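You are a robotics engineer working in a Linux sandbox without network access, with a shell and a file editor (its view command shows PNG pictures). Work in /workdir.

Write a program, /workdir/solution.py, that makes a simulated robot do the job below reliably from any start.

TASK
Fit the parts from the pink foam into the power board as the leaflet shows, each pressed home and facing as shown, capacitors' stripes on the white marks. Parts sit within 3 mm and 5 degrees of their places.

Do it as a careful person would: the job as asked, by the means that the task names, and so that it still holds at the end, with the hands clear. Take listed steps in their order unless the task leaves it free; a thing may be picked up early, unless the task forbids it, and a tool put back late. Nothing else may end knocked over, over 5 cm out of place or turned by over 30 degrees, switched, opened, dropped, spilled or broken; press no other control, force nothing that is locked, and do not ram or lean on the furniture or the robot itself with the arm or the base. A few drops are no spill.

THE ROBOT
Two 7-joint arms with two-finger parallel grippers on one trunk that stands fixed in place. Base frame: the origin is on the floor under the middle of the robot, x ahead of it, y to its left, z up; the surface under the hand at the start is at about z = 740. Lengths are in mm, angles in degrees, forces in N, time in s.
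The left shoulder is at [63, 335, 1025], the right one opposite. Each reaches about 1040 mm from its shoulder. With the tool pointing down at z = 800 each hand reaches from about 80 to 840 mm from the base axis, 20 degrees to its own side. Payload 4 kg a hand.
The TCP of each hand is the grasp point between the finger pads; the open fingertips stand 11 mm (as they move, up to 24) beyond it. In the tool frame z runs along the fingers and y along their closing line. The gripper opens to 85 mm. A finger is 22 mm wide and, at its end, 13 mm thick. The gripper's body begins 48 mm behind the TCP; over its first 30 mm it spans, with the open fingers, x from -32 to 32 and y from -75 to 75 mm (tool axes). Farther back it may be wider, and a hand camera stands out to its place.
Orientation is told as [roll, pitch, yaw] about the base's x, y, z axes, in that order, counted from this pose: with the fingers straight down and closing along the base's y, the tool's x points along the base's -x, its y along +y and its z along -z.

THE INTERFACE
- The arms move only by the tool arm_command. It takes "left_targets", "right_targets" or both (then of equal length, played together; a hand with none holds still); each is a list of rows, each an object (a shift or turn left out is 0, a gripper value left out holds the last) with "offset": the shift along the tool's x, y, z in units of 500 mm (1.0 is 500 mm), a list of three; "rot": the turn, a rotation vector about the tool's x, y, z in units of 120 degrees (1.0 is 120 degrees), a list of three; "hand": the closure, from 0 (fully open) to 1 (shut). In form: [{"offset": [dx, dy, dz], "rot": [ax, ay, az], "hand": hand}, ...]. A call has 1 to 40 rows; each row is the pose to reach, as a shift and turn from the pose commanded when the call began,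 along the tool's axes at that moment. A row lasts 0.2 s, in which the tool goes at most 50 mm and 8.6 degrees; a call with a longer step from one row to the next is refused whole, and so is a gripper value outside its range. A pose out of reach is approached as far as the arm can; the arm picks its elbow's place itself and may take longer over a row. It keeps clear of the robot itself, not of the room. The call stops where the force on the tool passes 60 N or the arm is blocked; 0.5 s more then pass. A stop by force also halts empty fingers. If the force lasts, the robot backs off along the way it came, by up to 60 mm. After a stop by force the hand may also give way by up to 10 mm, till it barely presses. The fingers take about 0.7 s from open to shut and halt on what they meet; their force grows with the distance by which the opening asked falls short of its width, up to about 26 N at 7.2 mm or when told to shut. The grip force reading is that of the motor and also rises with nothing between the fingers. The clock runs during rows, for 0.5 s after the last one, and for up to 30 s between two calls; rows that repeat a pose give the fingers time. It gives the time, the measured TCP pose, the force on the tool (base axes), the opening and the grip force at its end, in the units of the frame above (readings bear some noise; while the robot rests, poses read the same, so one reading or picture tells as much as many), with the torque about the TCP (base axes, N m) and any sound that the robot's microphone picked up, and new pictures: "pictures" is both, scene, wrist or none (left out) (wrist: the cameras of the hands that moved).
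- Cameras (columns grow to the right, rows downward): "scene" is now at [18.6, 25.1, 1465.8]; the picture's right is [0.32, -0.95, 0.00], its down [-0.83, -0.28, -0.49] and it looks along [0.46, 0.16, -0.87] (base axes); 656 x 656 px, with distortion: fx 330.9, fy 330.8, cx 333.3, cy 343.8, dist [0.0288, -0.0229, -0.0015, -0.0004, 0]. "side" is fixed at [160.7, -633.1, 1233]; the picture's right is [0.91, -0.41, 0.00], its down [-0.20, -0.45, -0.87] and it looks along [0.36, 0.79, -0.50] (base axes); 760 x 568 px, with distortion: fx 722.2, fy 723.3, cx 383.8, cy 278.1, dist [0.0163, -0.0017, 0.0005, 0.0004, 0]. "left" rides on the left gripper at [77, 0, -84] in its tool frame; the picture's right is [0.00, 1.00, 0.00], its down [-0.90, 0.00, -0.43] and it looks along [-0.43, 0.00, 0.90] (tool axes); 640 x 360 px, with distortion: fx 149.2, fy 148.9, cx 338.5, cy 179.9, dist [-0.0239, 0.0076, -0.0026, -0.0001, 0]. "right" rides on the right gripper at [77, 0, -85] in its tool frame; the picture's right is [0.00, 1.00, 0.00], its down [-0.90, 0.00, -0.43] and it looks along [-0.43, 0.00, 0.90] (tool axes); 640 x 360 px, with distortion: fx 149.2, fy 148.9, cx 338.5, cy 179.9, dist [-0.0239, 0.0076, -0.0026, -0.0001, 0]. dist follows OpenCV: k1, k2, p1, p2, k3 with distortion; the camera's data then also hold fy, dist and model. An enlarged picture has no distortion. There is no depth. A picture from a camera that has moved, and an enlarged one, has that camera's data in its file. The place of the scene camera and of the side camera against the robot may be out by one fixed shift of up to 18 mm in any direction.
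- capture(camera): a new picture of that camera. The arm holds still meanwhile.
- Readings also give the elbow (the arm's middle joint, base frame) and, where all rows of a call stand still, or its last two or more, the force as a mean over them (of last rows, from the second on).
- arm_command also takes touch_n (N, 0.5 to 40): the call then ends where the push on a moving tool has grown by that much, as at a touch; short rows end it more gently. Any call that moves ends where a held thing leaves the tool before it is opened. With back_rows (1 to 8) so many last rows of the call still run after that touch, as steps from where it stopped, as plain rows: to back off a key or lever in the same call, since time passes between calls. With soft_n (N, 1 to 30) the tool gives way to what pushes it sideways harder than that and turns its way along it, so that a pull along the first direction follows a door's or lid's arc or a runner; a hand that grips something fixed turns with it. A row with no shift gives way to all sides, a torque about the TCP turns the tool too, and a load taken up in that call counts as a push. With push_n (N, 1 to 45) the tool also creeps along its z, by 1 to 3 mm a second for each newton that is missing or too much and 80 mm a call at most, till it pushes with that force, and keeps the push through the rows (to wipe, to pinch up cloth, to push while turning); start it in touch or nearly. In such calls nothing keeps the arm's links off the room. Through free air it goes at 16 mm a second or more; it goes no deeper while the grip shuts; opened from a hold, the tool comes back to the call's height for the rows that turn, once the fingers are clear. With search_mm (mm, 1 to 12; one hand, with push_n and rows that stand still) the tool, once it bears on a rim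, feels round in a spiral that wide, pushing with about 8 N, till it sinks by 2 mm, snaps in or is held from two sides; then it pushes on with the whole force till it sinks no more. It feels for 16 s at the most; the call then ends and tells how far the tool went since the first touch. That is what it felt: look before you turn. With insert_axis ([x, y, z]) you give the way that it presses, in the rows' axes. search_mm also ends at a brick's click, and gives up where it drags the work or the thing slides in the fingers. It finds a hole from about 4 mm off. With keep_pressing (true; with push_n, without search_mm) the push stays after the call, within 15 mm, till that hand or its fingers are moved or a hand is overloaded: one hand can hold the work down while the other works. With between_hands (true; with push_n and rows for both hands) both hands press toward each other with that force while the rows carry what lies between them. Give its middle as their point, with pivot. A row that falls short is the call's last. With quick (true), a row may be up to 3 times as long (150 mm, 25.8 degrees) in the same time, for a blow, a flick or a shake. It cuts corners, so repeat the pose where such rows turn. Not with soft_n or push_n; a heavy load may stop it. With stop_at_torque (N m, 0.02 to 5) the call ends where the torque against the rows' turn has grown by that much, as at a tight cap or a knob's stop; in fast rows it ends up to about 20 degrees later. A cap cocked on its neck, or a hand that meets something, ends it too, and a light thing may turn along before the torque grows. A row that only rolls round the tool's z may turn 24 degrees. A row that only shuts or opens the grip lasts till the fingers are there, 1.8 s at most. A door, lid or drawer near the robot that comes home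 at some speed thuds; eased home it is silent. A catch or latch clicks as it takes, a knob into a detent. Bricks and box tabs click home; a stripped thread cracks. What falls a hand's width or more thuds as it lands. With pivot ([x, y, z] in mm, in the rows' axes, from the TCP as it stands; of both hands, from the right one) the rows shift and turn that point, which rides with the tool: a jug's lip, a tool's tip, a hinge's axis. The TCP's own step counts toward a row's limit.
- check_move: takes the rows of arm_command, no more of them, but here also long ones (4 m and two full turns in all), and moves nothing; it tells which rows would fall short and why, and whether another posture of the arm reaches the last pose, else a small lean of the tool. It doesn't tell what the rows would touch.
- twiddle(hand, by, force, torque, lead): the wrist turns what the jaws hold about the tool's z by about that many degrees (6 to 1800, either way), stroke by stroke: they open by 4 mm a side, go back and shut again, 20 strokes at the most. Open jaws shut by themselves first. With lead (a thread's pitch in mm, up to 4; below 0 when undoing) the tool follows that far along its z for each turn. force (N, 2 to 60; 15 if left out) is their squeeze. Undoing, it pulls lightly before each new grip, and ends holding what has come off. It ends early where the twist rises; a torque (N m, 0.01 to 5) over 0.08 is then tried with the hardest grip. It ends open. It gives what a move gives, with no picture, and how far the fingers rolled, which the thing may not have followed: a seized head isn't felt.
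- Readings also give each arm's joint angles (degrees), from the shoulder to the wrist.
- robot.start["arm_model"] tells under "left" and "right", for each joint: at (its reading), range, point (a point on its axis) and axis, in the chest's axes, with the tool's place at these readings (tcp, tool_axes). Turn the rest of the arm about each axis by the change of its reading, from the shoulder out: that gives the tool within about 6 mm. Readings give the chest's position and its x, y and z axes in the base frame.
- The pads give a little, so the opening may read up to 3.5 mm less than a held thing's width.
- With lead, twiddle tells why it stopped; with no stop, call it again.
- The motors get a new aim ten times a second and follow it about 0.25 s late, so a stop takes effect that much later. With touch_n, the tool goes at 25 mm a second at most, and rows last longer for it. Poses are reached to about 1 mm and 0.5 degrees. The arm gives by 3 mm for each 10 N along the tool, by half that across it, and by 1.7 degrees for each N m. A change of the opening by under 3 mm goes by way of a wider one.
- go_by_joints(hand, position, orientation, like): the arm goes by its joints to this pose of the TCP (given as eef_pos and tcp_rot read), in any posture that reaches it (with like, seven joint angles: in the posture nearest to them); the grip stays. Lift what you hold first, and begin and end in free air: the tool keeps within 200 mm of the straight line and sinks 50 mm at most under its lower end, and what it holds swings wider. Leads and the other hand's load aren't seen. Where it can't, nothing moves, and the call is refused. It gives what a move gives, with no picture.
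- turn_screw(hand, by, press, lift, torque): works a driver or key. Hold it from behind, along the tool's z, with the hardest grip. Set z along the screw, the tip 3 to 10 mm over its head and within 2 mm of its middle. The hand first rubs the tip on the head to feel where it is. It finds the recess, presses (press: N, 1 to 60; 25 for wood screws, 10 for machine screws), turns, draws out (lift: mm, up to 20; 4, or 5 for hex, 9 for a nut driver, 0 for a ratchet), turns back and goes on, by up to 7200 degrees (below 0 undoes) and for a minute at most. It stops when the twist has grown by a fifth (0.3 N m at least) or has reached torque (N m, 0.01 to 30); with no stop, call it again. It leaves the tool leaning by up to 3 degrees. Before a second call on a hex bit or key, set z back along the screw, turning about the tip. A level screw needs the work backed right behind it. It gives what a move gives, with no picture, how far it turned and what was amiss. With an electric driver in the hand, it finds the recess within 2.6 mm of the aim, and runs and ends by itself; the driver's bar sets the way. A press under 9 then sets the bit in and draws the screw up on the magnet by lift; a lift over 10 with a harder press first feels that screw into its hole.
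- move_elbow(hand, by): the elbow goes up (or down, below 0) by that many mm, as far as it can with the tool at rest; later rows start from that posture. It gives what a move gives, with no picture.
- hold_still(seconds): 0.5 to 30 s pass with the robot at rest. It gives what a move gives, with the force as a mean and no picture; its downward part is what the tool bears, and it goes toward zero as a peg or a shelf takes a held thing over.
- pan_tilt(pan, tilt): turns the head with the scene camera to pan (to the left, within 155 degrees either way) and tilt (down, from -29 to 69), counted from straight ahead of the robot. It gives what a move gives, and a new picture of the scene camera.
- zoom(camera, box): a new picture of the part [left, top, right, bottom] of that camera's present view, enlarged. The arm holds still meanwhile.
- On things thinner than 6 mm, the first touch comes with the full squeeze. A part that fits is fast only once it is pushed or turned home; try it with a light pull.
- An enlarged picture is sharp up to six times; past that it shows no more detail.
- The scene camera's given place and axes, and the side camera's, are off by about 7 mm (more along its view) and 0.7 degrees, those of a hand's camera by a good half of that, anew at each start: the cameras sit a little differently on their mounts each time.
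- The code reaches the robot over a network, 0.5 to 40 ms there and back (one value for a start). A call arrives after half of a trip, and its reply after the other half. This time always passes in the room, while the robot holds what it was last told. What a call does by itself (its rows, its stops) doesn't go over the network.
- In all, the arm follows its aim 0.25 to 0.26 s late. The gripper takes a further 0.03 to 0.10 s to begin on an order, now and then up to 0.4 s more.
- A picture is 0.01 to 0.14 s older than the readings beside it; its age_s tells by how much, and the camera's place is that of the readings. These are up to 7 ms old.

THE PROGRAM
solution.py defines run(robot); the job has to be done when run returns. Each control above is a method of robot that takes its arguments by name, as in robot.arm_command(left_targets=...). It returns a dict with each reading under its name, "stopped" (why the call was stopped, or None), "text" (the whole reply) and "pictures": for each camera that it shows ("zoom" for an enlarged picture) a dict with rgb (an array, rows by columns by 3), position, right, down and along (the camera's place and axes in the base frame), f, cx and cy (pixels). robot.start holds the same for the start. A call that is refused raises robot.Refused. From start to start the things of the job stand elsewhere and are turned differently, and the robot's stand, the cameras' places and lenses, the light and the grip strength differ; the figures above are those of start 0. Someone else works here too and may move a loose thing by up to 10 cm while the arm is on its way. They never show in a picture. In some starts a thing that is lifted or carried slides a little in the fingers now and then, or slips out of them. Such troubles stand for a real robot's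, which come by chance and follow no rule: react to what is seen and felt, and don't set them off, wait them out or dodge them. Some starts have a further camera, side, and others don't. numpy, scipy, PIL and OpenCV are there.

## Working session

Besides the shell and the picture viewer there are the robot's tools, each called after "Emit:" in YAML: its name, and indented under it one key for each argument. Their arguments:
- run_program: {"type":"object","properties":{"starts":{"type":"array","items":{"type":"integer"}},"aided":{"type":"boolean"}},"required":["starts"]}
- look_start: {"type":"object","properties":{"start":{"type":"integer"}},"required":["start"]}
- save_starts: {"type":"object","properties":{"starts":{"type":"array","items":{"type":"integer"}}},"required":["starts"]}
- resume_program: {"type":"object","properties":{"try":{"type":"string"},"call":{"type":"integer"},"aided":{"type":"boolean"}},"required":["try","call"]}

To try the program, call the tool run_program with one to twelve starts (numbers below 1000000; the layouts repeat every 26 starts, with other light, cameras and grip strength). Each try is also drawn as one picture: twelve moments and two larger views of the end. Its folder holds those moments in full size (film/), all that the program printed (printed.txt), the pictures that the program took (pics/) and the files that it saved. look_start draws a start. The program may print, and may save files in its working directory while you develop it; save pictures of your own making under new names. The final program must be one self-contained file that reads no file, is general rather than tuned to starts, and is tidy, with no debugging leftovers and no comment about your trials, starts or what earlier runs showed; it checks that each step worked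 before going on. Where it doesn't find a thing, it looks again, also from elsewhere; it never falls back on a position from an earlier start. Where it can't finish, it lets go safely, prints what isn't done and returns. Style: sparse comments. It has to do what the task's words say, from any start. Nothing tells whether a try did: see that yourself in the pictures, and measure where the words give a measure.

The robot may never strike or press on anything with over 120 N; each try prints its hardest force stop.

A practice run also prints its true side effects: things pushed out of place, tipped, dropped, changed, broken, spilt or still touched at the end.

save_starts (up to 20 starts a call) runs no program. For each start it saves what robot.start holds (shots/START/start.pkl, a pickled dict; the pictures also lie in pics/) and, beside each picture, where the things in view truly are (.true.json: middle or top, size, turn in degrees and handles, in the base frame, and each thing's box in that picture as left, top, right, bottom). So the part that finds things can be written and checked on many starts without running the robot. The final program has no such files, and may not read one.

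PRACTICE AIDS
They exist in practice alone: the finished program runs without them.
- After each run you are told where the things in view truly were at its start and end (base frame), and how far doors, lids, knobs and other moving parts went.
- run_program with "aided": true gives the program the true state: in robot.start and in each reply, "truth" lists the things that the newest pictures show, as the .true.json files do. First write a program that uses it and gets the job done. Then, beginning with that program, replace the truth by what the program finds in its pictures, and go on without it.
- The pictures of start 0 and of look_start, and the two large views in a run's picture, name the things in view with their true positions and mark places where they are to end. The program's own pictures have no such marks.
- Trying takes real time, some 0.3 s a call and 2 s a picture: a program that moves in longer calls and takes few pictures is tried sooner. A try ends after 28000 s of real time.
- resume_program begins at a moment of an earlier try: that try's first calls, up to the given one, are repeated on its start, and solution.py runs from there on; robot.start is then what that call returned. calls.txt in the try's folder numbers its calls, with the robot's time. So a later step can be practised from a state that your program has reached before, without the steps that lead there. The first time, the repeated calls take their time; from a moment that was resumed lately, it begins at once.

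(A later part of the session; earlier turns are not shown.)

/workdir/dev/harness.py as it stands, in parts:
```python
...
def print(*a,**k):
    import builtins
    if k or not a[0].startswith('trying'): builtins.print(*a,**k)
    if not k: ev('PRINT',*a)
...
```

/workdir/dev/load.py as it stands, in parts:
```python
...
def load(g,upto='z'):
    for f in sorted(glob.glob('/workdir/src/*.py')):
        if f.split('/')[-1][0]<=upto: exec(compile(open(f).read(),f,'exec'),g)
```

```bash
cd /workdir; python3 - <<'E'
import pickle,glob,numpy as np
s=pickle.load(open('shots/209/start.pkl','rb'))
for a in('left','right'): print(a,s[a+'_joint angles'],s[a+'_eef_pos'],s[a+'_tcp_rot'])
print(s['arm_model']['right']['range'])
Q={'left':[],'right':[]}
for f in glob.glob('runs/*/start.pkl')+glob.glob('shots/*/start.pkl'):
    s=pickle.load(open(f,'rb'))
    if s.get('clock',0)>1: continue
    for a in Q: Q[a].append(s[a+'_joint angles']+s[a+'_eef_pos'])
for a in Q: q=np.unique(np.round(Q[a]),axis=0); print(a,len(q),'\n',q.min(0),'\n',np.median(q,0),'\n',q.max(0))
E
grep -c go_by runs/03[789]*/calls.txt runs/028*/calls.txt | grep -v ':0'; python3 - <<'E'
import re,glob,numpy as np
Q={'L':[],'R':[]}
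for f in glob.glob('/workdir/runs/0[23]8_*/log.txt'):
    for l in open(f):
        m=re.match(r'#\d+ t=\S+ ([LR])\d+ \[([^\]]*)\].* q\[([^\]]*)\]',l)
        if m: Q[m[1]].append([*map(float,m[3].split()),*map(float,m[2].split())])
for a,home in(('L',(400,630,970)),('R',(480,-560,970))):
    q=np.array(Q[a]); h=np.linalg.norm(q[:,7:]-home,axis=1)<20
    for name,x in(('all',q),('home',q[h])): print(a,name,len(x)); print(np.percentile(x[:,:7],[0,1,50,99,100],axis=0).round())
E
```

```text
left [5.6, 18.3, -29.6, 83.0, 9.0, 81.0, 144.6] [438.5, 138.4, 1067.9] [0.0, 0.0, 0.0]
right [118.4, -34.3, 81.0, 92.1, 34.0, 93.2, 143.0] [427.8, -336.1, 1088.2] [0.0, -0.1, 0.0]
[[-175.0, 175.0], [-126.0, 126.0], [-175.0, 175.0], [2.0, 145.0], [-175.0, 175.0], [-117.0, 117.0], [-175.0, 175.0]]
left 55 
 [ -50.   11.  -84.   72.  -27.   69. -159.  376.   18.  987.] 
 [  -3.   24.  -34.   83.   14.   79.  144.  492.  214. 1035.] 
 [  41.   41.   65.   94.   41.   89.  162.  543.  397. 1094.]
right 55 
 [ -52.  -34.  -92.   68.  -36.   68. -152.  376. -417.  986.] 
 [ -13.   31.  -50.   84.   22.   80.  141.  486. -200. 1031.] 
 [ 118.   39.   81.   92.   37.   93.  150.  536.   -3. 1093.]
runs/038_start151/calls.txt:1Traceback (most recent call last):
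  File "<stdin>", line 8, in <module>
IndexError: too many indices for array: array is 1-dimensional, but 2 were indexed
```

```bash
cd /workdir; sed -n 3,6p runs/038_start151/log.txt | cut -c1-200; grep -n -B3 -A1 go_by runs/038_start151/log.txt | cut -c1-200; cat dev/lg | head -20
```

```text
#3 zoom t= rt=4   right 1
#4 zoom t= rt=5   right 2
#5 zoom t= rt=5   right 3
#6 zoom t= rt=6   right 4
#!/bin/bash
# lg run from to [width]
awk -v a=$2 -v b=$3 '/^#/{n=substr($1,2)+0} n>=a&&n<=b' /workdir/runs/$1/log.txt | grep -v ' zoom t=' | sed 's/ rt=[0-9]*//; s/arm_ //; s/  */ /g; s/\[ /[/g; s/, / /g' | cut -c1-${4:-230}
```

Emit:
save_starts:
  starts: [300,301,302,303,304,305,306,307,308,309,310,311,312,313,314,315,316,317,318,319]

```text
shots/300: start.pkl, pics/000_scene.true.json, pics/000_right.true.json, pics/000_left.true.json, pics/000_side.true.json
shots/301: start.pkl, pics/000_scene.true.json, pics/000_right.true.json, pics/000_left.true.json, pics/000_side.true.json
shots/302: start.pkl, pics/000_scene.true.json, pics/000_right.true.json, pics/000_left.true.json, pics/000_side.true.json
shots/303: start.pkl, pics/000_scene.true.json, pics/000_right.true.json, pics/000_left.true.json, pics/000_side.true.json
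shots/304: start.pkl, pics/000_scene.true.json, pics/000_right.true.json, pics/000_left.true.json, pics/000_side.true.json
shots/305: start.pkl, pics/000_scene.true.json, pics/000_right.true.json, pics/000_left.true.json, pics/000_side.true.json
shots/306: start.pkl, pics/000_scene.true.json, pics/000_right.true.json, pics/000_left.true.json, pics/000_side.true.json
shots/307: start.pkl, pics/000_scene.true.json, pics/000_right.true.json, pics/000_left.true.json, pics/000_side.true.json
shots/308: start.pkl, pics/000_scene.true.json, pics/000_right.true.json, pics/000_left.true.json, pics/000_side.true.json
shots/309: start.pkl, pics/000_scene.true.json, pics/000_right.true.json, pics/000_left.true.json, pics/000_side.true.json
shots/310: start.pkl, pics/000_scene.true.json, pics/000_right.true.json, pics/000_left.true.json, pics/000_side.true.json
shots/311: start.pkl, pics/000_scene.true.json, pics/000_right.true.json, pics/000_left.true.json, pics/000_side.true.json
shots/312: start.pkl, pics/000_scene.true.json, pics/000_right.true.json, pics/000_left.true.json, pics/000_side.true.json
shots/313: start.pkl, pics/000_scene.true.json, pics/000_right.true.json, pics/000_left.true.json, pics/000_side.true.json
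shots/314: start.pkl, pics/000_scene.true.json, pics/000_right.true.json, pics/000_left.true.json, pics/000_side.true.json
shots/315: start.pkl, pics/000_scene.true.json, pics/000_right.true.json, pics/000_left.true.json, pics/000_side.true.json
shots/316: start.pkl, pics/000_scene.true.json, pics/000_right.true.json, pics/000_left.true.json, pics/000_side.true.json
shots/317: start.pkl, pics/000_scene.true.json, pics/000_right.true.json, pics/000_left.true.json, pics/000_side.true.json
shots/318: start.pkl, pics/000_scene.true.json, pics/000_right.true.json, pics/000_left.true.json, pics/000_side.true.json
shots/319: start.pkl, pics/000_scene.true.json, pics/000_right.true.json, pics/000_left.true.json, pics/000_side.true.json
```

```bash
cd /workdir && ls && cat solution.py | head -50 && wc -l src/*.py && python3 - <<'E'
import pickle,glob
for p in sorted(glob.glob('shots/*/start.pkl'), key=lambda s:int(s.split('/')[1])):
    d=pickle.load(open(p,'rb'))
    print(p.split('/')[1],[round(x) for x in d['left_joint angles']],[round(x) for x in d['right_joint angles']])
E
```

```text
data
dev
mont.py
pics
runs
shots
solution.py
src
start0
tr.py
tr2.py
import pickle
def run(robot):
    s=dict(robot.start); s.pop('pictures',None)
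    pickle.dump(s,open('state.pkl','wb'))
    print({k:v for k,v in s.items() if k.startswith('right')}, list(s))
   101 src/a_geom.py
   191 src/b_view.py
   196 src/b_z_models.py
   341 src/c_fit.py
   331 src/c_world.py
   300 src/d_arm.py
   149 src/e_grasp.py
   687 src/f_job.py
  2296 total
0 [29, 24, 52, 83, -19, 82, -157] [43, 23, -3, 89, 1, 68, 133]
1 [6, 32, -29, 76, 15, 76, 145] [39, 36, 77, 91, -36, 82, -140]
2 [9, 20, -29, 77, 10, 85, 143] [-34, 34, -78, 81, 34, 91, 138]
3 [-20, 31, -54, 88, 26, 73, 143] [-13, 32, -51, 81, 25, 79, 142]
4 [-10, 24, -34, 88, 14, 72, 154] [-6, 20, -44, 88, 14, 78, 141]
5 [-9, 26, -36, 84, 16, 75, 151] [-33, 33, -71, 87, 31, 82, 140]
6 [2, 15, -28, 89, 7, 78, 150] [-1, 33, -40, 75, 21, 79, 142]
7 [-30, 26, -63, 80, 23, 88, 148] [-8, 31, -47, 75, 22, 83, 143]
8 [-7, 28, -40, 77, 18, 81, 147] [-10, 17, -46, 83, 12, 85, 144]
9 [-8, 22, -29, 87, 11, 74, 158] [-25, 30, -57, 90, 26, 74, 144]
10 [18, 23, -22, 77, 8, 82, 141] [28, 30, 56, 82, -25, 81, -152]
11 [-13, 23, -33, 92, 13, 69, 157] [-24, 33, -59, 90, 29, 74, 141]
12 [-10, 25, -38, 79, 15, 82, 152] [1, 22, -40, 84, 14, 78, 139]
13 [25, 20, 49, 85, -15, 82, -156] [6, 23, -35, 81, 13, 81, 139]
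14 [-2, 34, -40, 79, 22, 76, 141] [-20, 19, -58, 85, 16, 85, 141]
15 [-10, 24, -32, 90, 13, 70, 155] [7, 22, -32, 83, 12, 79, 140]
16 [-11, 27, -37, 89, 17, 70, 151] [-34, 33, -74, 85, 32, 85, 140]
17 [-44, 41, -84, 87, 41, 89, 140] [-9, 31, -47, 78, 23, 80, 142]
18 [-8, 19, -25, 84, 8, 79, 162] [-21, 32, -56, 88, 27, 75, 142]
19 [-30, 24, -52, 81, 19, 84, 158] [3, 34, -38, 72, 20, 81, 141]
20 [-3, 27, -30, 86, 14, 71, 151] [-3, 31, -39, 78, 20, 78, 144]
21 [-9, 31, -44, 84, 22, 73, 144] [-32, 33, -69, 88, 31, 80, 140]
22 [-3, 18, -39, 81, 11, 85, 144] [-24, 34, -64, 85, 30, 80, 139]
23 [12, 20, -26, 77, 9, 84, 142] [-33, 32, -64, 84, 29, 81, 148]
24 [41, 21, -4, 90, 2, 69, 134] [24, 30, 56, 86, -25, 77, -146]
25 [-5, 31, -40, 80, 20, 76, 144] [-18, 31, -52, 88, 25, 73, 143]
209 [6, 18, -30, 83, 9, 81, 145] [118, -34, 81, 92, 34, 93, 143]
300 [8, 19, -30, 77, 9, 86, 143] [-39, 38, -82, 90, 38, 85, 135]
301 [-38, 22, -63, 85, 20, 84, 155] [-3, 20, -41, 85, 13, 80, 142]
302 [-5, 28, -38, 77, 17, 81, 148] [-32, 33, -70, 86, 31, 82, 140]
303 [-10, 20, -26, 93, 9, 70, 162] [-6, 19, -43, 85, 13, 81, 143]
304 [-17, 32, -53, 87, 26, 74, 142] [-19, 31, -55, 84, 26, 78, 142]
305 [27, 28, 53, 78, -22, 85, -156] [19, 23, -22, 71, 9, 88, 140]
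306 [-28, 26, -59, 85, 22, 81, 149] [-8, 18, -44, 87, 13, 80, 143]
307 [13, 20, -25, 75, 9, 86, 142] [-43, 37, -85, 90, 37, 87, 137]
308 [-5, 30, -40, 78, 20, 78, 145] [-10, 17, -46, 85, 12, 84, 145]
309 [3, 34, -36, 73, 20, 80, 142] [123, -40, 79, 95, 40, 93, 136]
310 [18, 35, -23, 55, 13, 92, 144] [116, -37, 77, 94, 36, 95, 141]
311 [-2, 32, -40, 77, 21, 78, 142] [-9, 18, -44, 88, 13, 79, 144]
312 [1, 34, 42, 77, -23, 78, -139] [43, 18, -1, 78, 0, 84, 136]
313 [-4, 32, -42, 78, 22, 77, 142] [33, 22, 61, 83, -19, 86, -153]
314 [-6, 27, -37, 77, 16, 81, 149] [-14, 16, -47, 85, 12, 84, 146]
315 [-16, 28, -36, 82, 16, 76, 159] [-15, 32, -52, 85, 26, 75, 141]
316 [-12, 27, -39, 88, 18, 72, 150] [-23, 32, -63, 79, 28, 86, 141]
317 [-8, 27, -38, 81, 16, 78, 149] [-31, 32, -64, 80, 29, 85, 148]
318 [-29, 39, -56, 79, 32, 79, 153] [-11, 32, -47, 82, 24, 76, 142]
319 [-40, 30, -71, 93, 29, 78, 144] [4, 22, -35, 84, 12, 78, 140]
```

```bash
cd /workdir && cat src/d_arm.py
```

```text
# ---------------------------------------------------------------- arms

HOMES = {'left': (400, 630, 970), 'right': (480, -560, 970)}


class Chain:
    """The kinematics of one arm."""

    def __init__(self, start, side):
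        model = start['arm_model'][side]
        chest = Pose(start['chest position'], np.array(start['chest axes']).T)
        self.at = np.array(model['at'])
        self.points = chest(model['point'])
        self.axes = unit(model['axis']) @ chest.R.T
        self.tool = chest @ Pose(model['tcp'], Rotation.from_matrix(np.array(model['tool_axes']).T).as_matrix())
        self.limits = np.array(model['range'])
        self.limits[3] += 6, 3
        self.limits[5, 0] = 8
        self.limits[6] += 6, -6
        self.shoulder = self.points[1]

    def forward(self, q):
        R, t, points, axes = np.eye(3), np.zeros(3), [], []
        for point, axis, change in zip(self.points, self.axes, q - self.at):
            points.append(R @ point + t)
            axes.append(R @ axis)
            R = R @ turn(axis, change)
            t = points[-1] - R @ point
        return Pose(t, R) @ self.tool, np.array(points), np.array(axes)

    def follow(self, q, goal):
        """The joints after the least motion to the goal, or None."""
        for _ in range(6):
            pose, points, axes = self.forward(q)
            error = np.r_[(goal.p - pose.p) / 300, np.radians(rotvec(goal.R @ pose.R.T))]
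            size = np.linalg.norm(error)
            if size < 2e-3:
                return q
            J = np.vstack([np.cross(axes, pose.p - points).T / 300, axes.T])
            step = J.T @ np.linalg.solve(J @ J.T + 1e-4 * np.eye(6), error)
            q = q + np.degrees(step) * min(1, 0.5 / np.abs(step).max())
        return None

    def links(self, q):
        """Points along the arm, from the shoulder to the hand."""
        pose, points, _ = self.forward(q)
        joints = [*points[1::2], pose.along(-200 * Z).p]
        return np.vstack([np.linspace(a, b, 7) for a, b in zip(joints, joints[1:])])

    def room(self, q):
        """How far the nearest joint is from its end."""
        return min((q - self.limits[:, 0]).min(), (self.limits[:, 1] - q).min())


def between(a, b, extra_turn=0):
    """Row poses from a to b: a straight line, a turn about the vertical and the least tilt."""
    z, w = Rotation.from_matrix(b.R @ a.R.T).as_quat()[2:]
    yaw = wrap(2 * np.degrees(np.arctan2(z, w)))
    tilt = rotvec(turn(Z, -yaw) @ b.R @ a.R.T)
    yaw += extra_turn
    n = max(np.linalg.norm(b.p - a.p) / 45, np.linalg.norm([*tilt[:2], abs(yaw) + abs(tilt[2])]) / 8)
    n = max(int(np.ceil(n)), 1)
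    return [Pose(a.p + (b.p - a.p) * t, turn(Z, yaw * t) @ from_rotvec(tilt * t) @ a.R)
            for t in np.arange(1, n + 1) / n]


def lifted(pose, level):
    return pose.moved(max(level - pose.p[2], 0) * Z)


def levelled(pose):
    return Pose(pose.p, align(pose.R[:, 2], -Z) @ pose.R)


def hand_gap(points, pose, opening=60):
    """How far points are from a hand."""
    boxes, seen = hand_boxes(opening), pose.inv()(points)[:, None]
    return np.maximum(boxes[..., 0] - seen, seen - boxes[..., 1]).max(-1).min()


class Arm:
    def __init__(self, robot, side):
        self.side, self.chain, self.lens = side, Chain(robot.start, side), Lens()
        self.read(robot.start)
        self.aim, self.opening = self.pose, self.width
        self.camera = robot.start['pictures'][side]
        self.mount = self.pose.inv() @ View(self.camera, self.lens).told
        self.sign = 1 if side == 'left' else -1
        self.home = np.array(HOMES[side])
        self.load = self.hold = None

    def read(self, reply):
        R = Rotation.from_euler('xyz', reply[self.side + '_tcp_rot'], degrees=True).as_matrix()
        self.pose = Pose(reply[self.side + '_eef_pos'], R @ TOOL_DOWN)
        self.q = np.array(reply[self.side + '_joint angles'])
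        self.width, self.force = reply[self.side + '_width'], np.linalg.norm(reply[self.side + '_ft_force'])

    def reckon(self, goal):
        """The robot's own aim after a move: the goal, but never far from where the hand came to rest."""
        errors = (self.pose.p - goal.p, 1.5), (rotvec(self.pose.R @ goal.R.T), 0.3)
        shift, twist = (unit(error) * max(np.linalg.norm(error) - slack, 0) for error, slack in errors)
        return Pose(goal.p + shift, from_rotvec(twist) @ goal.R)

    def stretch(self, pose, mirror=1):
        """The distance of the wrist from the shoulder, or from the other one."""
        return np.linalg.norm(pose.along(-310 * Z).p - self.chain.shoulder * (1, mirror, 1))

    def reaches(self, pose, gap=165):
        return 250 < self.stretch(pose) < 731 and self.stretch(pose, -1) > gap

    def strain(self, point):
        """How awkward it is to reach straight down to a point."""
        stretch = self.stretch(upright(point + 30 * Z, 0))
        return max(290 - stretch, stretch - 680, 0) / 40

    def route(self, stops, start=None, q=None):
        """Row poses through the stops that keep all joints off their ends, and the last joints."""
        q, start, rows = self.q if q is None else q, start or self.aim, []
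        for stop in stops:
            for extra in (0, 360, -360) if self.reaches(stop) and start.gap(stop)[1] > 5 else (0,):
                leg, joints = between(start, stop, extra), q
                for pose in leg:
                    before, joints = joints, self.chain.follow(joints, pose)
                    if joints is None or np.abs(joints - before).max() > 30 or \
                            self.chain.room(joints) < min(4, self.chain.room(q) - 0.5):
                        break
                else:
                    break
            else:
                return None, None
            rows, q, start = rows + leg + [stop], joints, stop
        return rows, q


class Body:
    """Both arms, and the calls that move them and take their pictures."""

    def __init__(self, robot):
        self.robot, self.bench = robot, Bench()
        self.arms = self.left, self.right = Arm(robot, 'left'), Arm(robot, 'right')

    def note(self, reply):
        for arm in self.arms:
            arm.read(reply)
        return reply

    def play(self, arm, rows, opening=None, **options):
        """Plays row poses. Gives the reply of the last call."""
        if opening is not None:
            arm.opening = min(opening, 85)
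        grip = {} if opening is None else {'hand': float(1 - arm.opening / 85)}
        while True:
            steps = list(itertools.takewhile(lambda step: step.gap(Pose())[1] < 165,
                                             (arm.aim.inv() @ pose for pose in rows[:40])))
            targets = [dict(grip, offset=(step.p / 500).tolist(), rot=(rotvec(step.R) / 120).tolist())
                       for step in steps]
            reply = self.note(self.robot.arm_command(**{arm.side + '_targets': targets}, **options))
            goal, rows = rows[len(steps) - 1], rows[len(steps):]
            distance, twist = arm.pose.gap(goal)
            hindered = arm.force > 15 or 'out of reach' in reply['text']
            astray = bool(reply['stopped']) or distance > (5 if hindered else 20) or twist > 5
            arm.aim = arm.pose if astray or 'push_n' in options else arm.reckon(goal)
            for holder in self.arms:
                holder.aim = holder.pose if reply['stopped'] else holder.aim
                if holder.load and (holder.width < 3 or f'{holder.side} hand): the held thing left' in reply['text']):
                    self.bench.dropped(holder.load, holder.pose @ holder.hold)
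                    holder.load = None
                    raise Trouble('a part slipped out of the fingers')
            if astray and not options:
                raise Trouble(f"the {arm.side} arm was held up: {reply['stopped']}")
            if astray or not rows:
                return reply

    def line(self, arm, goal, opening=None, step=45, **options):
        """Moves straight to the goal in rows of at most step mm."""
        start, w = arm.aim, rotvec(goal.R @ arm.aim.R.T)
        n = int(np.ceil(max(start.gap(goal)[0] / step, np.linalg.norm(w) / 8, 1)))
        rows = [Pose(start.p + (goal.p - start.p) * t, from_rotvec(w * t) @ start.R) for t in np.arange(1, n + 1) / n]
        return self.play(arm, rows, opening, **options)

    def creep(self, arm, goal, touch=5):
        """Goes slowly to the goal or to a touch. Gives how far short of the goal a touch came, or 0."""
        way = unit(goal.p - arm.aim.p)
        return (goal.p - arm.pose.p) @ way if self.line(arm, goal, step=3, touch_n=touch)['stopped'] else 0

    def trim(self, arm, goal, tolerance=0.4):
        """Takes out what the friction of the joints leaves over."""
        for _ in range(3):
            error = goal.p - arm.pose.p
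            if np.linalg.norm(error) < tolerance or arm.force > 5:
                break
            self.play(arm, [arm.aim.moved(0.8 * error)])
        if np.linalg.norm(goal.p - arm.pose.p) > 3.5:
            raise Trouble(f'the {arm.side} hand did not get to its place')

    def grip(self, arm, opening):
        self.play(arm, [arm.aim], opening)

    def outline(self, arm, opening=None):
        """Points on a hand and its load, in the tool's frame."""
        points = hand_points(max(arm.width, opening or 0))
        return np.vstack([points, arm.hold(arm.load.kind.skin[::15])]) if arm.load else points

    def path(self, arm, goal, start=None, q=None, points=None, beside=None):
        """Rows to the goal that pass low over everything and clear of a hand beside, and the last joints."""
        if not arm.reaches(goal):
            return None, None
        start, q = start or arm.aim, arm.q if q is None else q
        points, skyline = self.outline(arm) if points is None else points, self.bench.skyline()

        def leg(a, b, joints):
            rows, end = arm.route([b], a, joints)
            if rows is None:
                return None, None
            swept = np.array([pose(np.vstack([np.zeros(3), points])) for pose in [a] + rows])
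            swept = np.vstack([swept[:-1] * (1 - t) + swept[1:] * t for t in (0, 1 / 3, 2 / 3)])
            lack = (skyline[self.bench.grid.cells(swept)] - swept[..., 2]).max(1)
            if lack.max() <= 0:
                return rows, end
            level = (swept[:, 0, 2] + lack)[lack > 0].max()
            return arm.route([lifted(a, level), lifted(b, level), b], a, joints)

        def clear(rows):
            gaps = [hand_gap(pose(points), beside) for pose in [start] + rows]
            return min(gaps) > min(gaps[0] - 2, gaps[-1] - 2, 20)

        def drawn_in(pose):
            out = (pose.p - arm.chain.shoulder) * [1, 1, 0]
            near = levelled(pose).moved(unit(out) * np.clip(np.linalg.norm(out), 400, 560) - out)
            return lifted(near, near.p[2] - self.bench.headroom(near(points), skyline))

        behind = goal.along(-90 * Z)
        for stops in ([goal], [drawn_in(goal), goal], [drawn_in(start), drawn_in(goal), goal],
                      [behind, goal], [drawn_in(start), behind, goal]):
            rows, joints = [], q
            for a, b in zip([start] + stops, stops):
                more, joints = leg(a, b, joints)
                if more is None:
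                    break
                rows += more
            else:
                if beside is None or clear(rows):
                    return rows, joints
        return None, None

    def travel(self, arm, goal, opening=None):
        """Goes to the goal over everything. Gives the rows that lead back."""
        other, points = self.other(arm), self.outline(arm, opening)
        rows, _ = self.path(arm, goal, points=points, beside=other.aim)
        if rows is None and not other.load:
            self.park(other)
            rows, _ = self.path(arm, goal, points=points)
        if rows is None:
            raise Trouble(f'the {arm.side} arm found no way')
        back = rows[::-1] + [arm.aim]
        self.play(arm, rows, opening)
        return back

    def raise_elbow(self, arm):
        _, (_, shoulder, _, elbow, _, wrist, _), _ = arm.chain.forward(arm.q)
        if abs((elbow - shoulder) @ unit(np.cross(wrist - shoulder, Z))) > 60:
            self.note(self.robot.move_elbow(hand=arm.side, by=200))

    def park(self, arm):
        if np.linalg.norm(arm.aim.p - arm.home) < 20:
            return
        swing = heading(arm.home - arm.chain.shoulder) - heading(arm.aim.along(-310 * Z).p - arm.chain.shoulder)
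        for more in (0, 45, -45, 90, -90):
            goal = Pose(arm.home, turn(Z, swing + more) @ levelled(arm.aim).R)
            rows, _ = self.path(arm, goal, beside=self.other(arm).aim)
            if rows:
                self.play(arm, rows)
                return self.raise_elbow(arm)
        self.line(arm, Pose(arm.aim.p * [1, 1, 0] + 950 * Z, arm.aim.R), touch_n=20)
        self.note(self.robot.go_by_joints(hand=arm.side, position=arm.home.tolist(), orientation=[0, 0, 180],
                                          like=[-30 * arm.sign, 25, 0, 90, 0, 65, 0]))
        arm.aim = arm.pose

    def other(self, arm):
        return self.right if arm is self.left else self.left

    def covers(self):
        return [solid.placed(arm.pose) for arm in self.arms for solid in hand_solids(arm.width)]

    def enlarge(self, arm, centre, zoom):
        camera, size = arm.camera, np.array(arm.camera['rgb'].shape[1::-1])
        half = size / zoom / 2
        centre = np.clip((camera['cx'], camera['cy']) + camera['f'] * np.array(centre), half, size - half)
        box = np.r_[centre - half, centre + half].astype(int).tolist()
        return self.robot.zoom(camera=arm.side, box=box)['pictures']['zoom']

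    def look(self, arm, target, zoom=4):
        seen = (arm.pose @ arm.mount).inv()(target)
        return View(self.enlarge(arm, seen[:2] / seen[2], zoom), arm.lens, self.covers())

    def look_wide(self, arm):
        tiles = [self.enlarge(arm, (u, v), 3.2) for v in (-0.75, -0.05) for u in (-0.63, 0.63)]
        return View(stitch(tiles), arm.lens, self.covers())
```

```bash
cd /workdir && sed -n 1,330p src/f_job.py
```

```text
# ---------------------------------------------------------------- the job

SURVEY = {'right': [(40, -250), (-140, -250), (-140, -20), (40, -20)], 'left': [(40, 200), (-140, 200), (-40, 450)]}
CALIBRATION = [(0, 0, 230, 0), (0, -25, 190, 90), (60, 22, 220, -50), (120, 0, 230, 0), (180, 20, 220, -50),
               (90, -25, 190, 90)]
INSPECTION = [(60, 75, 75), (60, -75, 75), (0, 0, 70)]
SLACK = 0.45


class Job(Body):
    def __init__(self, robot):
        super().__init__(robot)
        self.doubted, self.tugged, self.troubles = set(), [], 0
        # The last three come from pictures that show too little to compute with.
        self.mishaps = Trouble, robot.Refused, ValueError, IndexError, cv2.error

    def ranked(self, options):
        """Options by their cost. After troubles they are shuffled a little, so that a failure is not repeated."""
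        options = sorted(options, key=lambda option: option[0])
        ranks = np.arange(len(options)) + 2 * self.troubles * RANDOM.random(len(options))
        return [options[k][1:] for k in np.argsort(ranks)]

    # Finding things

    def find_foam(self, picture):
        for pan, tilt in ((0, 60), (25, 55), (-25, 55), (0, 40), (0, 68)):
            foam = picture and find_face([View(picture, Lens())], pinkish, self.bench.table + FOAM_RISE)
            if foam:
                return foam
            for arm in self.arms:
                self.park(arm)
            picture = self.robot.pan_tilt(pan=pan, tilt=tilt)['pictures']['scene']
        raise Trouble('the pink foam was not found')

    def vantage(self, arm, eye, yaw=0, pitch=0):
        """Brings a camera to a place, or as near as the arm gets."""
        pose = upright(np.zeros(3), yaw, pitch)
        inward, skyline = unit((arm.chain.shoulder - eye) * [1, 1, 0]), self.bench.skyline()
        for pull, more in itertools.product(range(0, 300, 30), (0, 15, -15)):
            goal = Pose(R=turn(Z, more) @ pose.R)
            goal.p = eye + pull * inward - goal.R @ arm.mount.p
            if self.bench.headroom(goal(self.outline(arm)), skyline) > 0:
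                rows, _ = self.path(arm, goal)
                if rows:
                    self.play(arm, rows, 85)
                    return True
        return False

    def circle(self, arm, centre, stands):
        self.park(self.other(arm))
        views = [self.look(arm, centre, 2.6) for yaw, pitch, height, back in stands
                 if self.vantage(arm, centre + height * Z - back * turn(Z, arm.sign * yaw) @ X, arm.sign * yaw, pitch)]
        if not views:
            raise Trouble(f'the {arm.side} camera found no place to look from')
        return views

    def overview(self, shift):
        views = []
        for arm in (self.right, self.left):
            self.park(self.other(arm))
            for place in SURVEY[arm.side]:
                if self.vantage(arm, self.bench.foam.p + (*place, 300 - FOAM_RISE) + shift):
                    views.append(self.look_wide(arm))
        if not views:
            raise Trouble('the cameras found no place to look from')
        return views

    def prepare(self, first):
        """Finds the foam and the board, calibrates the cameras on their holes and finds the parts."""
        bench = self.bench
        bench.foam, bench.foam_size = self.find_foam(first and self.robot.start['pictures']['scene'])
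        views = self.overview(np.zeros(3) if first else RANDOM.uniform((-60, -60, 0), (40, 150, 40)))
        board = find_face(views, orange, bench.table + BOARD_RISE)
        if not board:
            raise Trouble('the board was not found')
        bench.set_board(board[0])
        close = {}
        for arm, face, ground in ((self.left, bench.board, printed_board), (self.right, bench.foam, pinkish)):
            close[arm] = self.circle(arm, face.p, CALIBRATION)
            face.p[2] = calibrate(close[arm] + [view for view in views if view.lens is arm.lens], face.p, ground)
        bench.table = (bench.foam.p[2] - FOAM_RISE + bench.board.p[2] - BOARD_RISE) / 2
        bench.place_board(close[self.left], 180)
        self.take_stock(views)

    def take_stock(self, views):
        bench = self.bench
        bench.foam, bench.foam_size = find_face(views, pinkish, bench.foam.p[2]) or (bench.foam, bench.foam_size)
        bench.set_board(bench.board)
        survey = Survey(bench, views)
        survey.map_obstacles()
        survey.find_parts()
        survey.map_obstacles()

    def search_again(self):
        """Looks over the whole bench anew, from somewhat elsewhere."""
        bench, views = self.bench, self.overview(RANDOM.uniform((-40, -60, -50), (20, 60, 0)))
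        seen, size = find_face(views, orange, bench.board.p[2]) or (bench.board, BOARD_SIZE)
        twist = wrap(2 * heading(bench.board.R.T @ seen.R[:, np.argmax(size)])) / 2
        moved = np.allclose(sorted(size), sorted(BOARD_SIZE), atol=12) and \
            (abs(twist) > 2 or np.linalg.norm(seen.p - bench.board.p) > 4)
        if moved:
            bench.board = Pose(seen.p, turn(Z, twist) @ bench.board.R)
        self.take_stock(views)
        if moved:
            bench.place_board(self.circle(self.left, bench.board.p, CALIBRATION[::2]), 6)

    def inspect(self, part, preferred):
        """Looks at a loose part from near by, and improves its pose and those of its neighbours."""
        spot, skyline, points = part.middle, self.bench.skyline(), hand_points(60)
        stands = itertools.product(self.arms, (0, 20, -20, 35), range(-180, 180, 30))
        for arm, tilt, yaw in self.ranked((abs(tilt) + abs(yaw) / 20 + 25 * (arm is not preferred), arm, tilt, yaw)
                                          for arm, tilt, yaw in stands):
            R = turn(unit(np.cross(spot - arm.chain.shoulder, Z)), tilt) @ turn(Z, yaw) @ levelled(arm.aim).R
            poses = [Pose(spot - R @ offset, R) for offset in INSPECTION]
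            lacks = [max(-self.bench.headroom(pose(points), skyline), 0) for pose in poses]
            poses = [pose.moved(lack * Z) for pose, lack in zip(poses, lacks)]
            if max(lacks) < 45 and all(arm.reaches(pose, 225) for pose in poses):
                rows, q = self.path(arm, poses[0], points=points)
                if rows and arm.route(poses[1:], poses[0], q)[0]:
                    break
        else:
            self.forget(part, 'is out of reach')
        self.park(self.other(arm))
        views = []
        for pose in poses:
            self.travel(arm, pose, 60)
            views.append(self.look(arm, spot))
        self.raise_elbow(arm)
        self.recognise(part, views)

    def forget(self, part, why):
        self.bench.phantoms.append((part.kind, part.middle))
        self.bench.loose.remove(part)
        raise Lost(f'the {part.kind.name} {why}')

    def recognise(self, part, views):
        bench, kind = self.bench, part.kind
        for other in bench.loose:
            if other is not part and np.linalg.norm(other.middle - part.middle) < kind.radius + other.kind.radius + 25:
                sights = bench.sights(other.kind, views, other.middle, without=other)
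                if len(sights) > 1:
                    pose, score = refine(other.kind, sights, other.pose)
                    other.pose = pose if score > 0.15 else other.pose
        centre, best = part.middle, (0,)
        twins = [other for other in bench.parts if other is not part and other.kind is kind]
        for spot in [centre] + [centre + turn(Z, a) @ (14 * X) for a in range(0, 360, 60)]:
            sights = bench.sights(kind, views, spot, without=part)
            if sights and best[0] < 0.25:
                guesses = [refine(kind, sights, pose) for pose in (part.pose, bench.search(kind, sights, spot))]
                pose, score, _ = settle(kind, sights, max(guesses, key=lambda guess: guess[1])[0])
                score *= bench.rests(Part(kind, pose)) ** 2
                if score > best[0] and not any(map(Part(kind, pose).overlaps, twins)):
                    best = score, pose
        if best[0] < 0.15:
            self.forget(part, 'is not where it was seen')
        part.score, part.pose = best[0], bench.unsunk(kind, best[1])

    # Planning

    def takers(self, index):
        """The arms that can seat a part in a slot, with how awkward that is."""
        spot = self.bench.slot(index).p
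        return {arm: arm.strain(spot) + (arm is self.right) / 2 for arm in self.arms
                if arm.reaches(upright(spot + 30 * Z, 0)) and arm.reaches(upright(spot + 90 * Z, 0))}

    def plan(self, part, index=None):
        """The best grasp that an arm can make, or None. Without a slot, the part is only to be moved."""
        takers = {} if index is None else self.takers(index)
        hands = {'fit': takers, 'give': {self.other(arm): cost for arm, cost in takers.items()},
                 'move': {arm: arm.strain(part.middle) / 10 for arm in self.arms}}
        plugged, stubborn, inward = self.bench.plugged(part), self.stubborn(part), (self.bench.foam.p - part.middle)[1]

        def clumsy(arm, R):
            return 4 * plugged * (arm.sign * inward > 50) + 6 * stubborn * abs(R[:, 1] @ part.pose.R[:, 0])

        options = [(cost + more + clumsy(arm, R) + 0.2 * self.troubles * RANDOM.random(), role, arm, R)
                   for R in orientations(part) for role, cost in roles(part, R)
                   for arm, more in hands[role].items() if arm.reaches(Pose(part.middle, R).along(-HOVER * Z))]
        obstacles, relief, best = self.bench.obstacles(part), self.bench.relief(part), None
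        for cost, role, arm, R in sorted(options, key=lambda option: option[0]):
            if best and cost >= best.cost:
                break
            poor, *place = place_fingers(part, R, role, obstacles)
            if place and self.bench.headroom(place[0](hand_points(place[2], np.s_[9:])), relief) > 8:
                cost += poor + 2.5 * sum(gap < 8 and twist < 20 for gap, twist in map(place[0].gap, part.failed))
                grasp = Grasp(arm, role, part, *place, cost)
                if (not best or cost < best.cost) and self.feasible(grasp, index):
                    best = grasp
        return best

    def feasible(self, grasp, index):
        arm = grasp.arm
        rows, q = self.path(arm, grasp.hover, points=hand_points(max(grasp.opening, arm.width)))
        if rows and arm.route([grasp.pose, grasp.pose.moved((HOVER - 10) * Z)], grasp.hover, q)[0]:
            return grasp.role != 'fit' or bool(self.seat_poses(arm, index, grasp.hold, grasp.opening, grasp.hover, q))
        return False

    def seat_poses(self, arm, index, hold, opening, start=None, q=None):
        """The poses of a hand that seat its part, the best first. An upright hand has room over any slot."""
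        bench, found = self.bench, []
        for spin in (0,) if SLOTS[index][0].faces else (0, 180):
            goal = bench.slot(index) @ Pose(R=turn(Z, spin)) @ hold.inv()
            points = goal(hand_points(opening, step=4))
            if bench.headroom(points, bench.relief(unknown=angle(goal.R[:, 2], -Z) > 12)) > 0:
                rows, end = self.path(arm, goal.moved(HOVER * Z), start, q)
                if rows and arm.route([goal], rows[-1], end)[0]:
                    cramped = bench.headroom(points, bench.relief()) < 0
                    found.append((len(rows) + max(abs(end[6]) - 150, 0) * 3 + 30 * cramped, goal))
        return [goal for _, goal in sorted(found, key=lambda item: item[0])]

    def first_reached(self, arm, options, allowed=lambda goal: True):
        """Of some poses with their costs, the cheapest that an arm can come down to."""
        other = self.other(arm)
        for goal, in self.ranked(options):
            if arm.reaches(goal) and arm.reaches(goal.along(-HOVER * Z)) and allowed(goal):
                rows, q = self.path(arm, goal.moved(HOVER * Z), beside=other.aim)
                if rows and arm.route([goal], rows[-1], q)[0] and \
                        cdist(arm.chain.links(q), other.chain.links(other.q)).min() > 120:
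                    return goal
        return None

    def stations(self):
        """Turns of the two hands' common frame over the foam, with the place where they meet."""
        places = itertools.product((15, 0, 30, -15), (-15, -70, 40))
        return self.ranked((k, turn(Y, lean), self.bench.foam.p + shift * X) for k, (lean, shift) in enumerate(places))

    def clearance(self, centre, clouds):
        """How far a meeting of the hands must be raised."""
        return max(-self.bench.headroom(np.vstack(clouds), self.bench.skyline()), self.bench.table + 70 - centre[2]) + 5

    # Handling

    def pick(self, grasp):
        arm, part, bench = grasp.arm, grasp.part, self.bench
        self.park(self.other(arm))
        self.travel(arm, grasp.hover, grasp.opening)
        sights = bench.sights(part.kind, [self.look(arm, part.middle)], part.middle, without=part)
        goal, doubt = grasp.pose, (0.7, 0.7, 0.7, 2, 2, 2)
        part.failed.append(goal)
        if not sights or refine(part.kind, sights, part.pose, doubt, bands=(1.4, 0.8))[1] < 0.3 * part.score:
            raise Trouble(f'the {part.kind.name} has moved')
        depth = fingertip(grasp.width) - grasp.hold(part.kind.skin)[:, 2].min()
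        self.line(arm, goal.along(-(depth + 5) * Z))
        self.trim(arm, goal.along(-(depth + 5) * Z), 0.7)
        short = self.creep(arm, goal)
        if short > 2.5:
            raise Trouble(f'a finger met something beside the {part.kind.name}')
        if short:
            self.line(arm, arm.aim.along(-0.7 * Z))
        else:
            self.trim(arm, goal, 0.7)
        hold = arm.pose.inv() @ part.pose
        self.grip(arm, 0)
        if abs(arm.width - grasp.width + 0.5) > 2.5:
            self.grip(arm, grasp.opening)
            raise Trouble(f'the fingers did not close on the {part.kind.name} as planned')
        self.loosen(arm, part)
        bench.loose.remove(part)
        arm.load, arm.hold = part, seated(part.kind, hold, arm.width)
        self.line(arm, Pose(arm.aim.p * [1, 1, 0] + (goal.p[2] + HOVER - 10) * Z, arm.aim.R))

    def pull(self, arm, part):
        """How much more than a part's weight a hand bears."""
        return -self.note(self.robot.hold_still(seconds=2))[arm.side + '_mean force'][2] - part.kind.weight

    def stubborn(self, part):
        """Whether a part still stands in the foam where it was pulled at before."""
        return self.bench.plugged(part) and count_near(self.tugged, part.kind, part.middle, 30) > 0

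    def loosen(self, arm, part):
        """Lifts a gripped part a little. If it clings, the other hand holds the foam while it is drawn out."""
        start, way, helper = arm.aim, part.pose.R[:, 2], self.other(arm)
        if not self.bench.plugged(part):
            self.line(arm, start.moved(6 * Z), step=3)
            if self.pull(arm, part) < SLACK:
                return
            self.line(arm, start, step=3)
            way = Z
        way_back, strength = self.hold_foam(helper, part.middle)
        if self.stubborn(part):
            self.pry(arm, part)
        self.tugged.append((part.kind, part.middle))
        if not self.draw_out(arm, part, way, strength):
            self.grip(arm, arm.width + 6)
            raise Trouble(f'the {part.kind.name} sticks fast')
        if way_back:
            self.line(helper, way_back[0])
            self.play(helper, way_back)

    def draw_out(self, arm, part, way, strength):
        """Pulls steadily till a part is free. Gives up where the fingers slide on it."""
        start, slides, rise = arm.pose.p, 0, np.inf
        for _ in range(120):
            pull = self.pull(arm, part)
            before, rise = rise, (arm.pose.p - start) @ way
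            slides += pull > SLACK and (rise > PIN + 1 or rise > before + 1.2 and pull < strength / 2)
            if slides > 2 or arm.width < 3:
                break
            if pull < SLACK and rise > PIN + 2:
                return True
            self.play(arm, [arm.aim.moved(way * (3 if pull < SLACK else np.clip(0.4 * (strength - pull), -1, 2.5)))])
        return False

    def pry(self, arm, part):
        """Tips a gripped part over a bottom edge, step by step as it follows. That draws pins that no pull can."""
        start, width, relief = arm.aim, arm.width, self.bench.relief(part)
        points = hand_points(width)

        def tipped(lean):
            edge = part.pose.p + np.sign(lean) * width / 2 * start.R[:, 1]
            return start.turned(turn(start.R[:, 0], lean), edge).moved(-4 * Z)

        def room(pose):
            gaps = self.bench.headroom(pose(points), relief) + 15, hand_gap(pose(points), self.other(arm).aim, 0)
            return min(gaps) if arm.route([pose])[0] else 0

        most = max(25, -25, key=lambda lean: room(tipped(lean)))
        for lean in np.linspace(0, most, 6)[1:] if room(tipped(most)) > 8 else ():
            self.line(arm, tipped(lean), step=2, touch_n=25)
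            for _ in range(5):
                self.note(self.robot.hold_still(seconds=2))
                if arm.width < width + 1:
                    break
            if arm.force > 30 or arm.width < width - 2:
                break
        self.line(arm, arm.aim.moved((arm.pose.p - arm.aim.p)[2] * Z), step=2, touch_n=40)

    def hold_foam(self, arm, spot):
```

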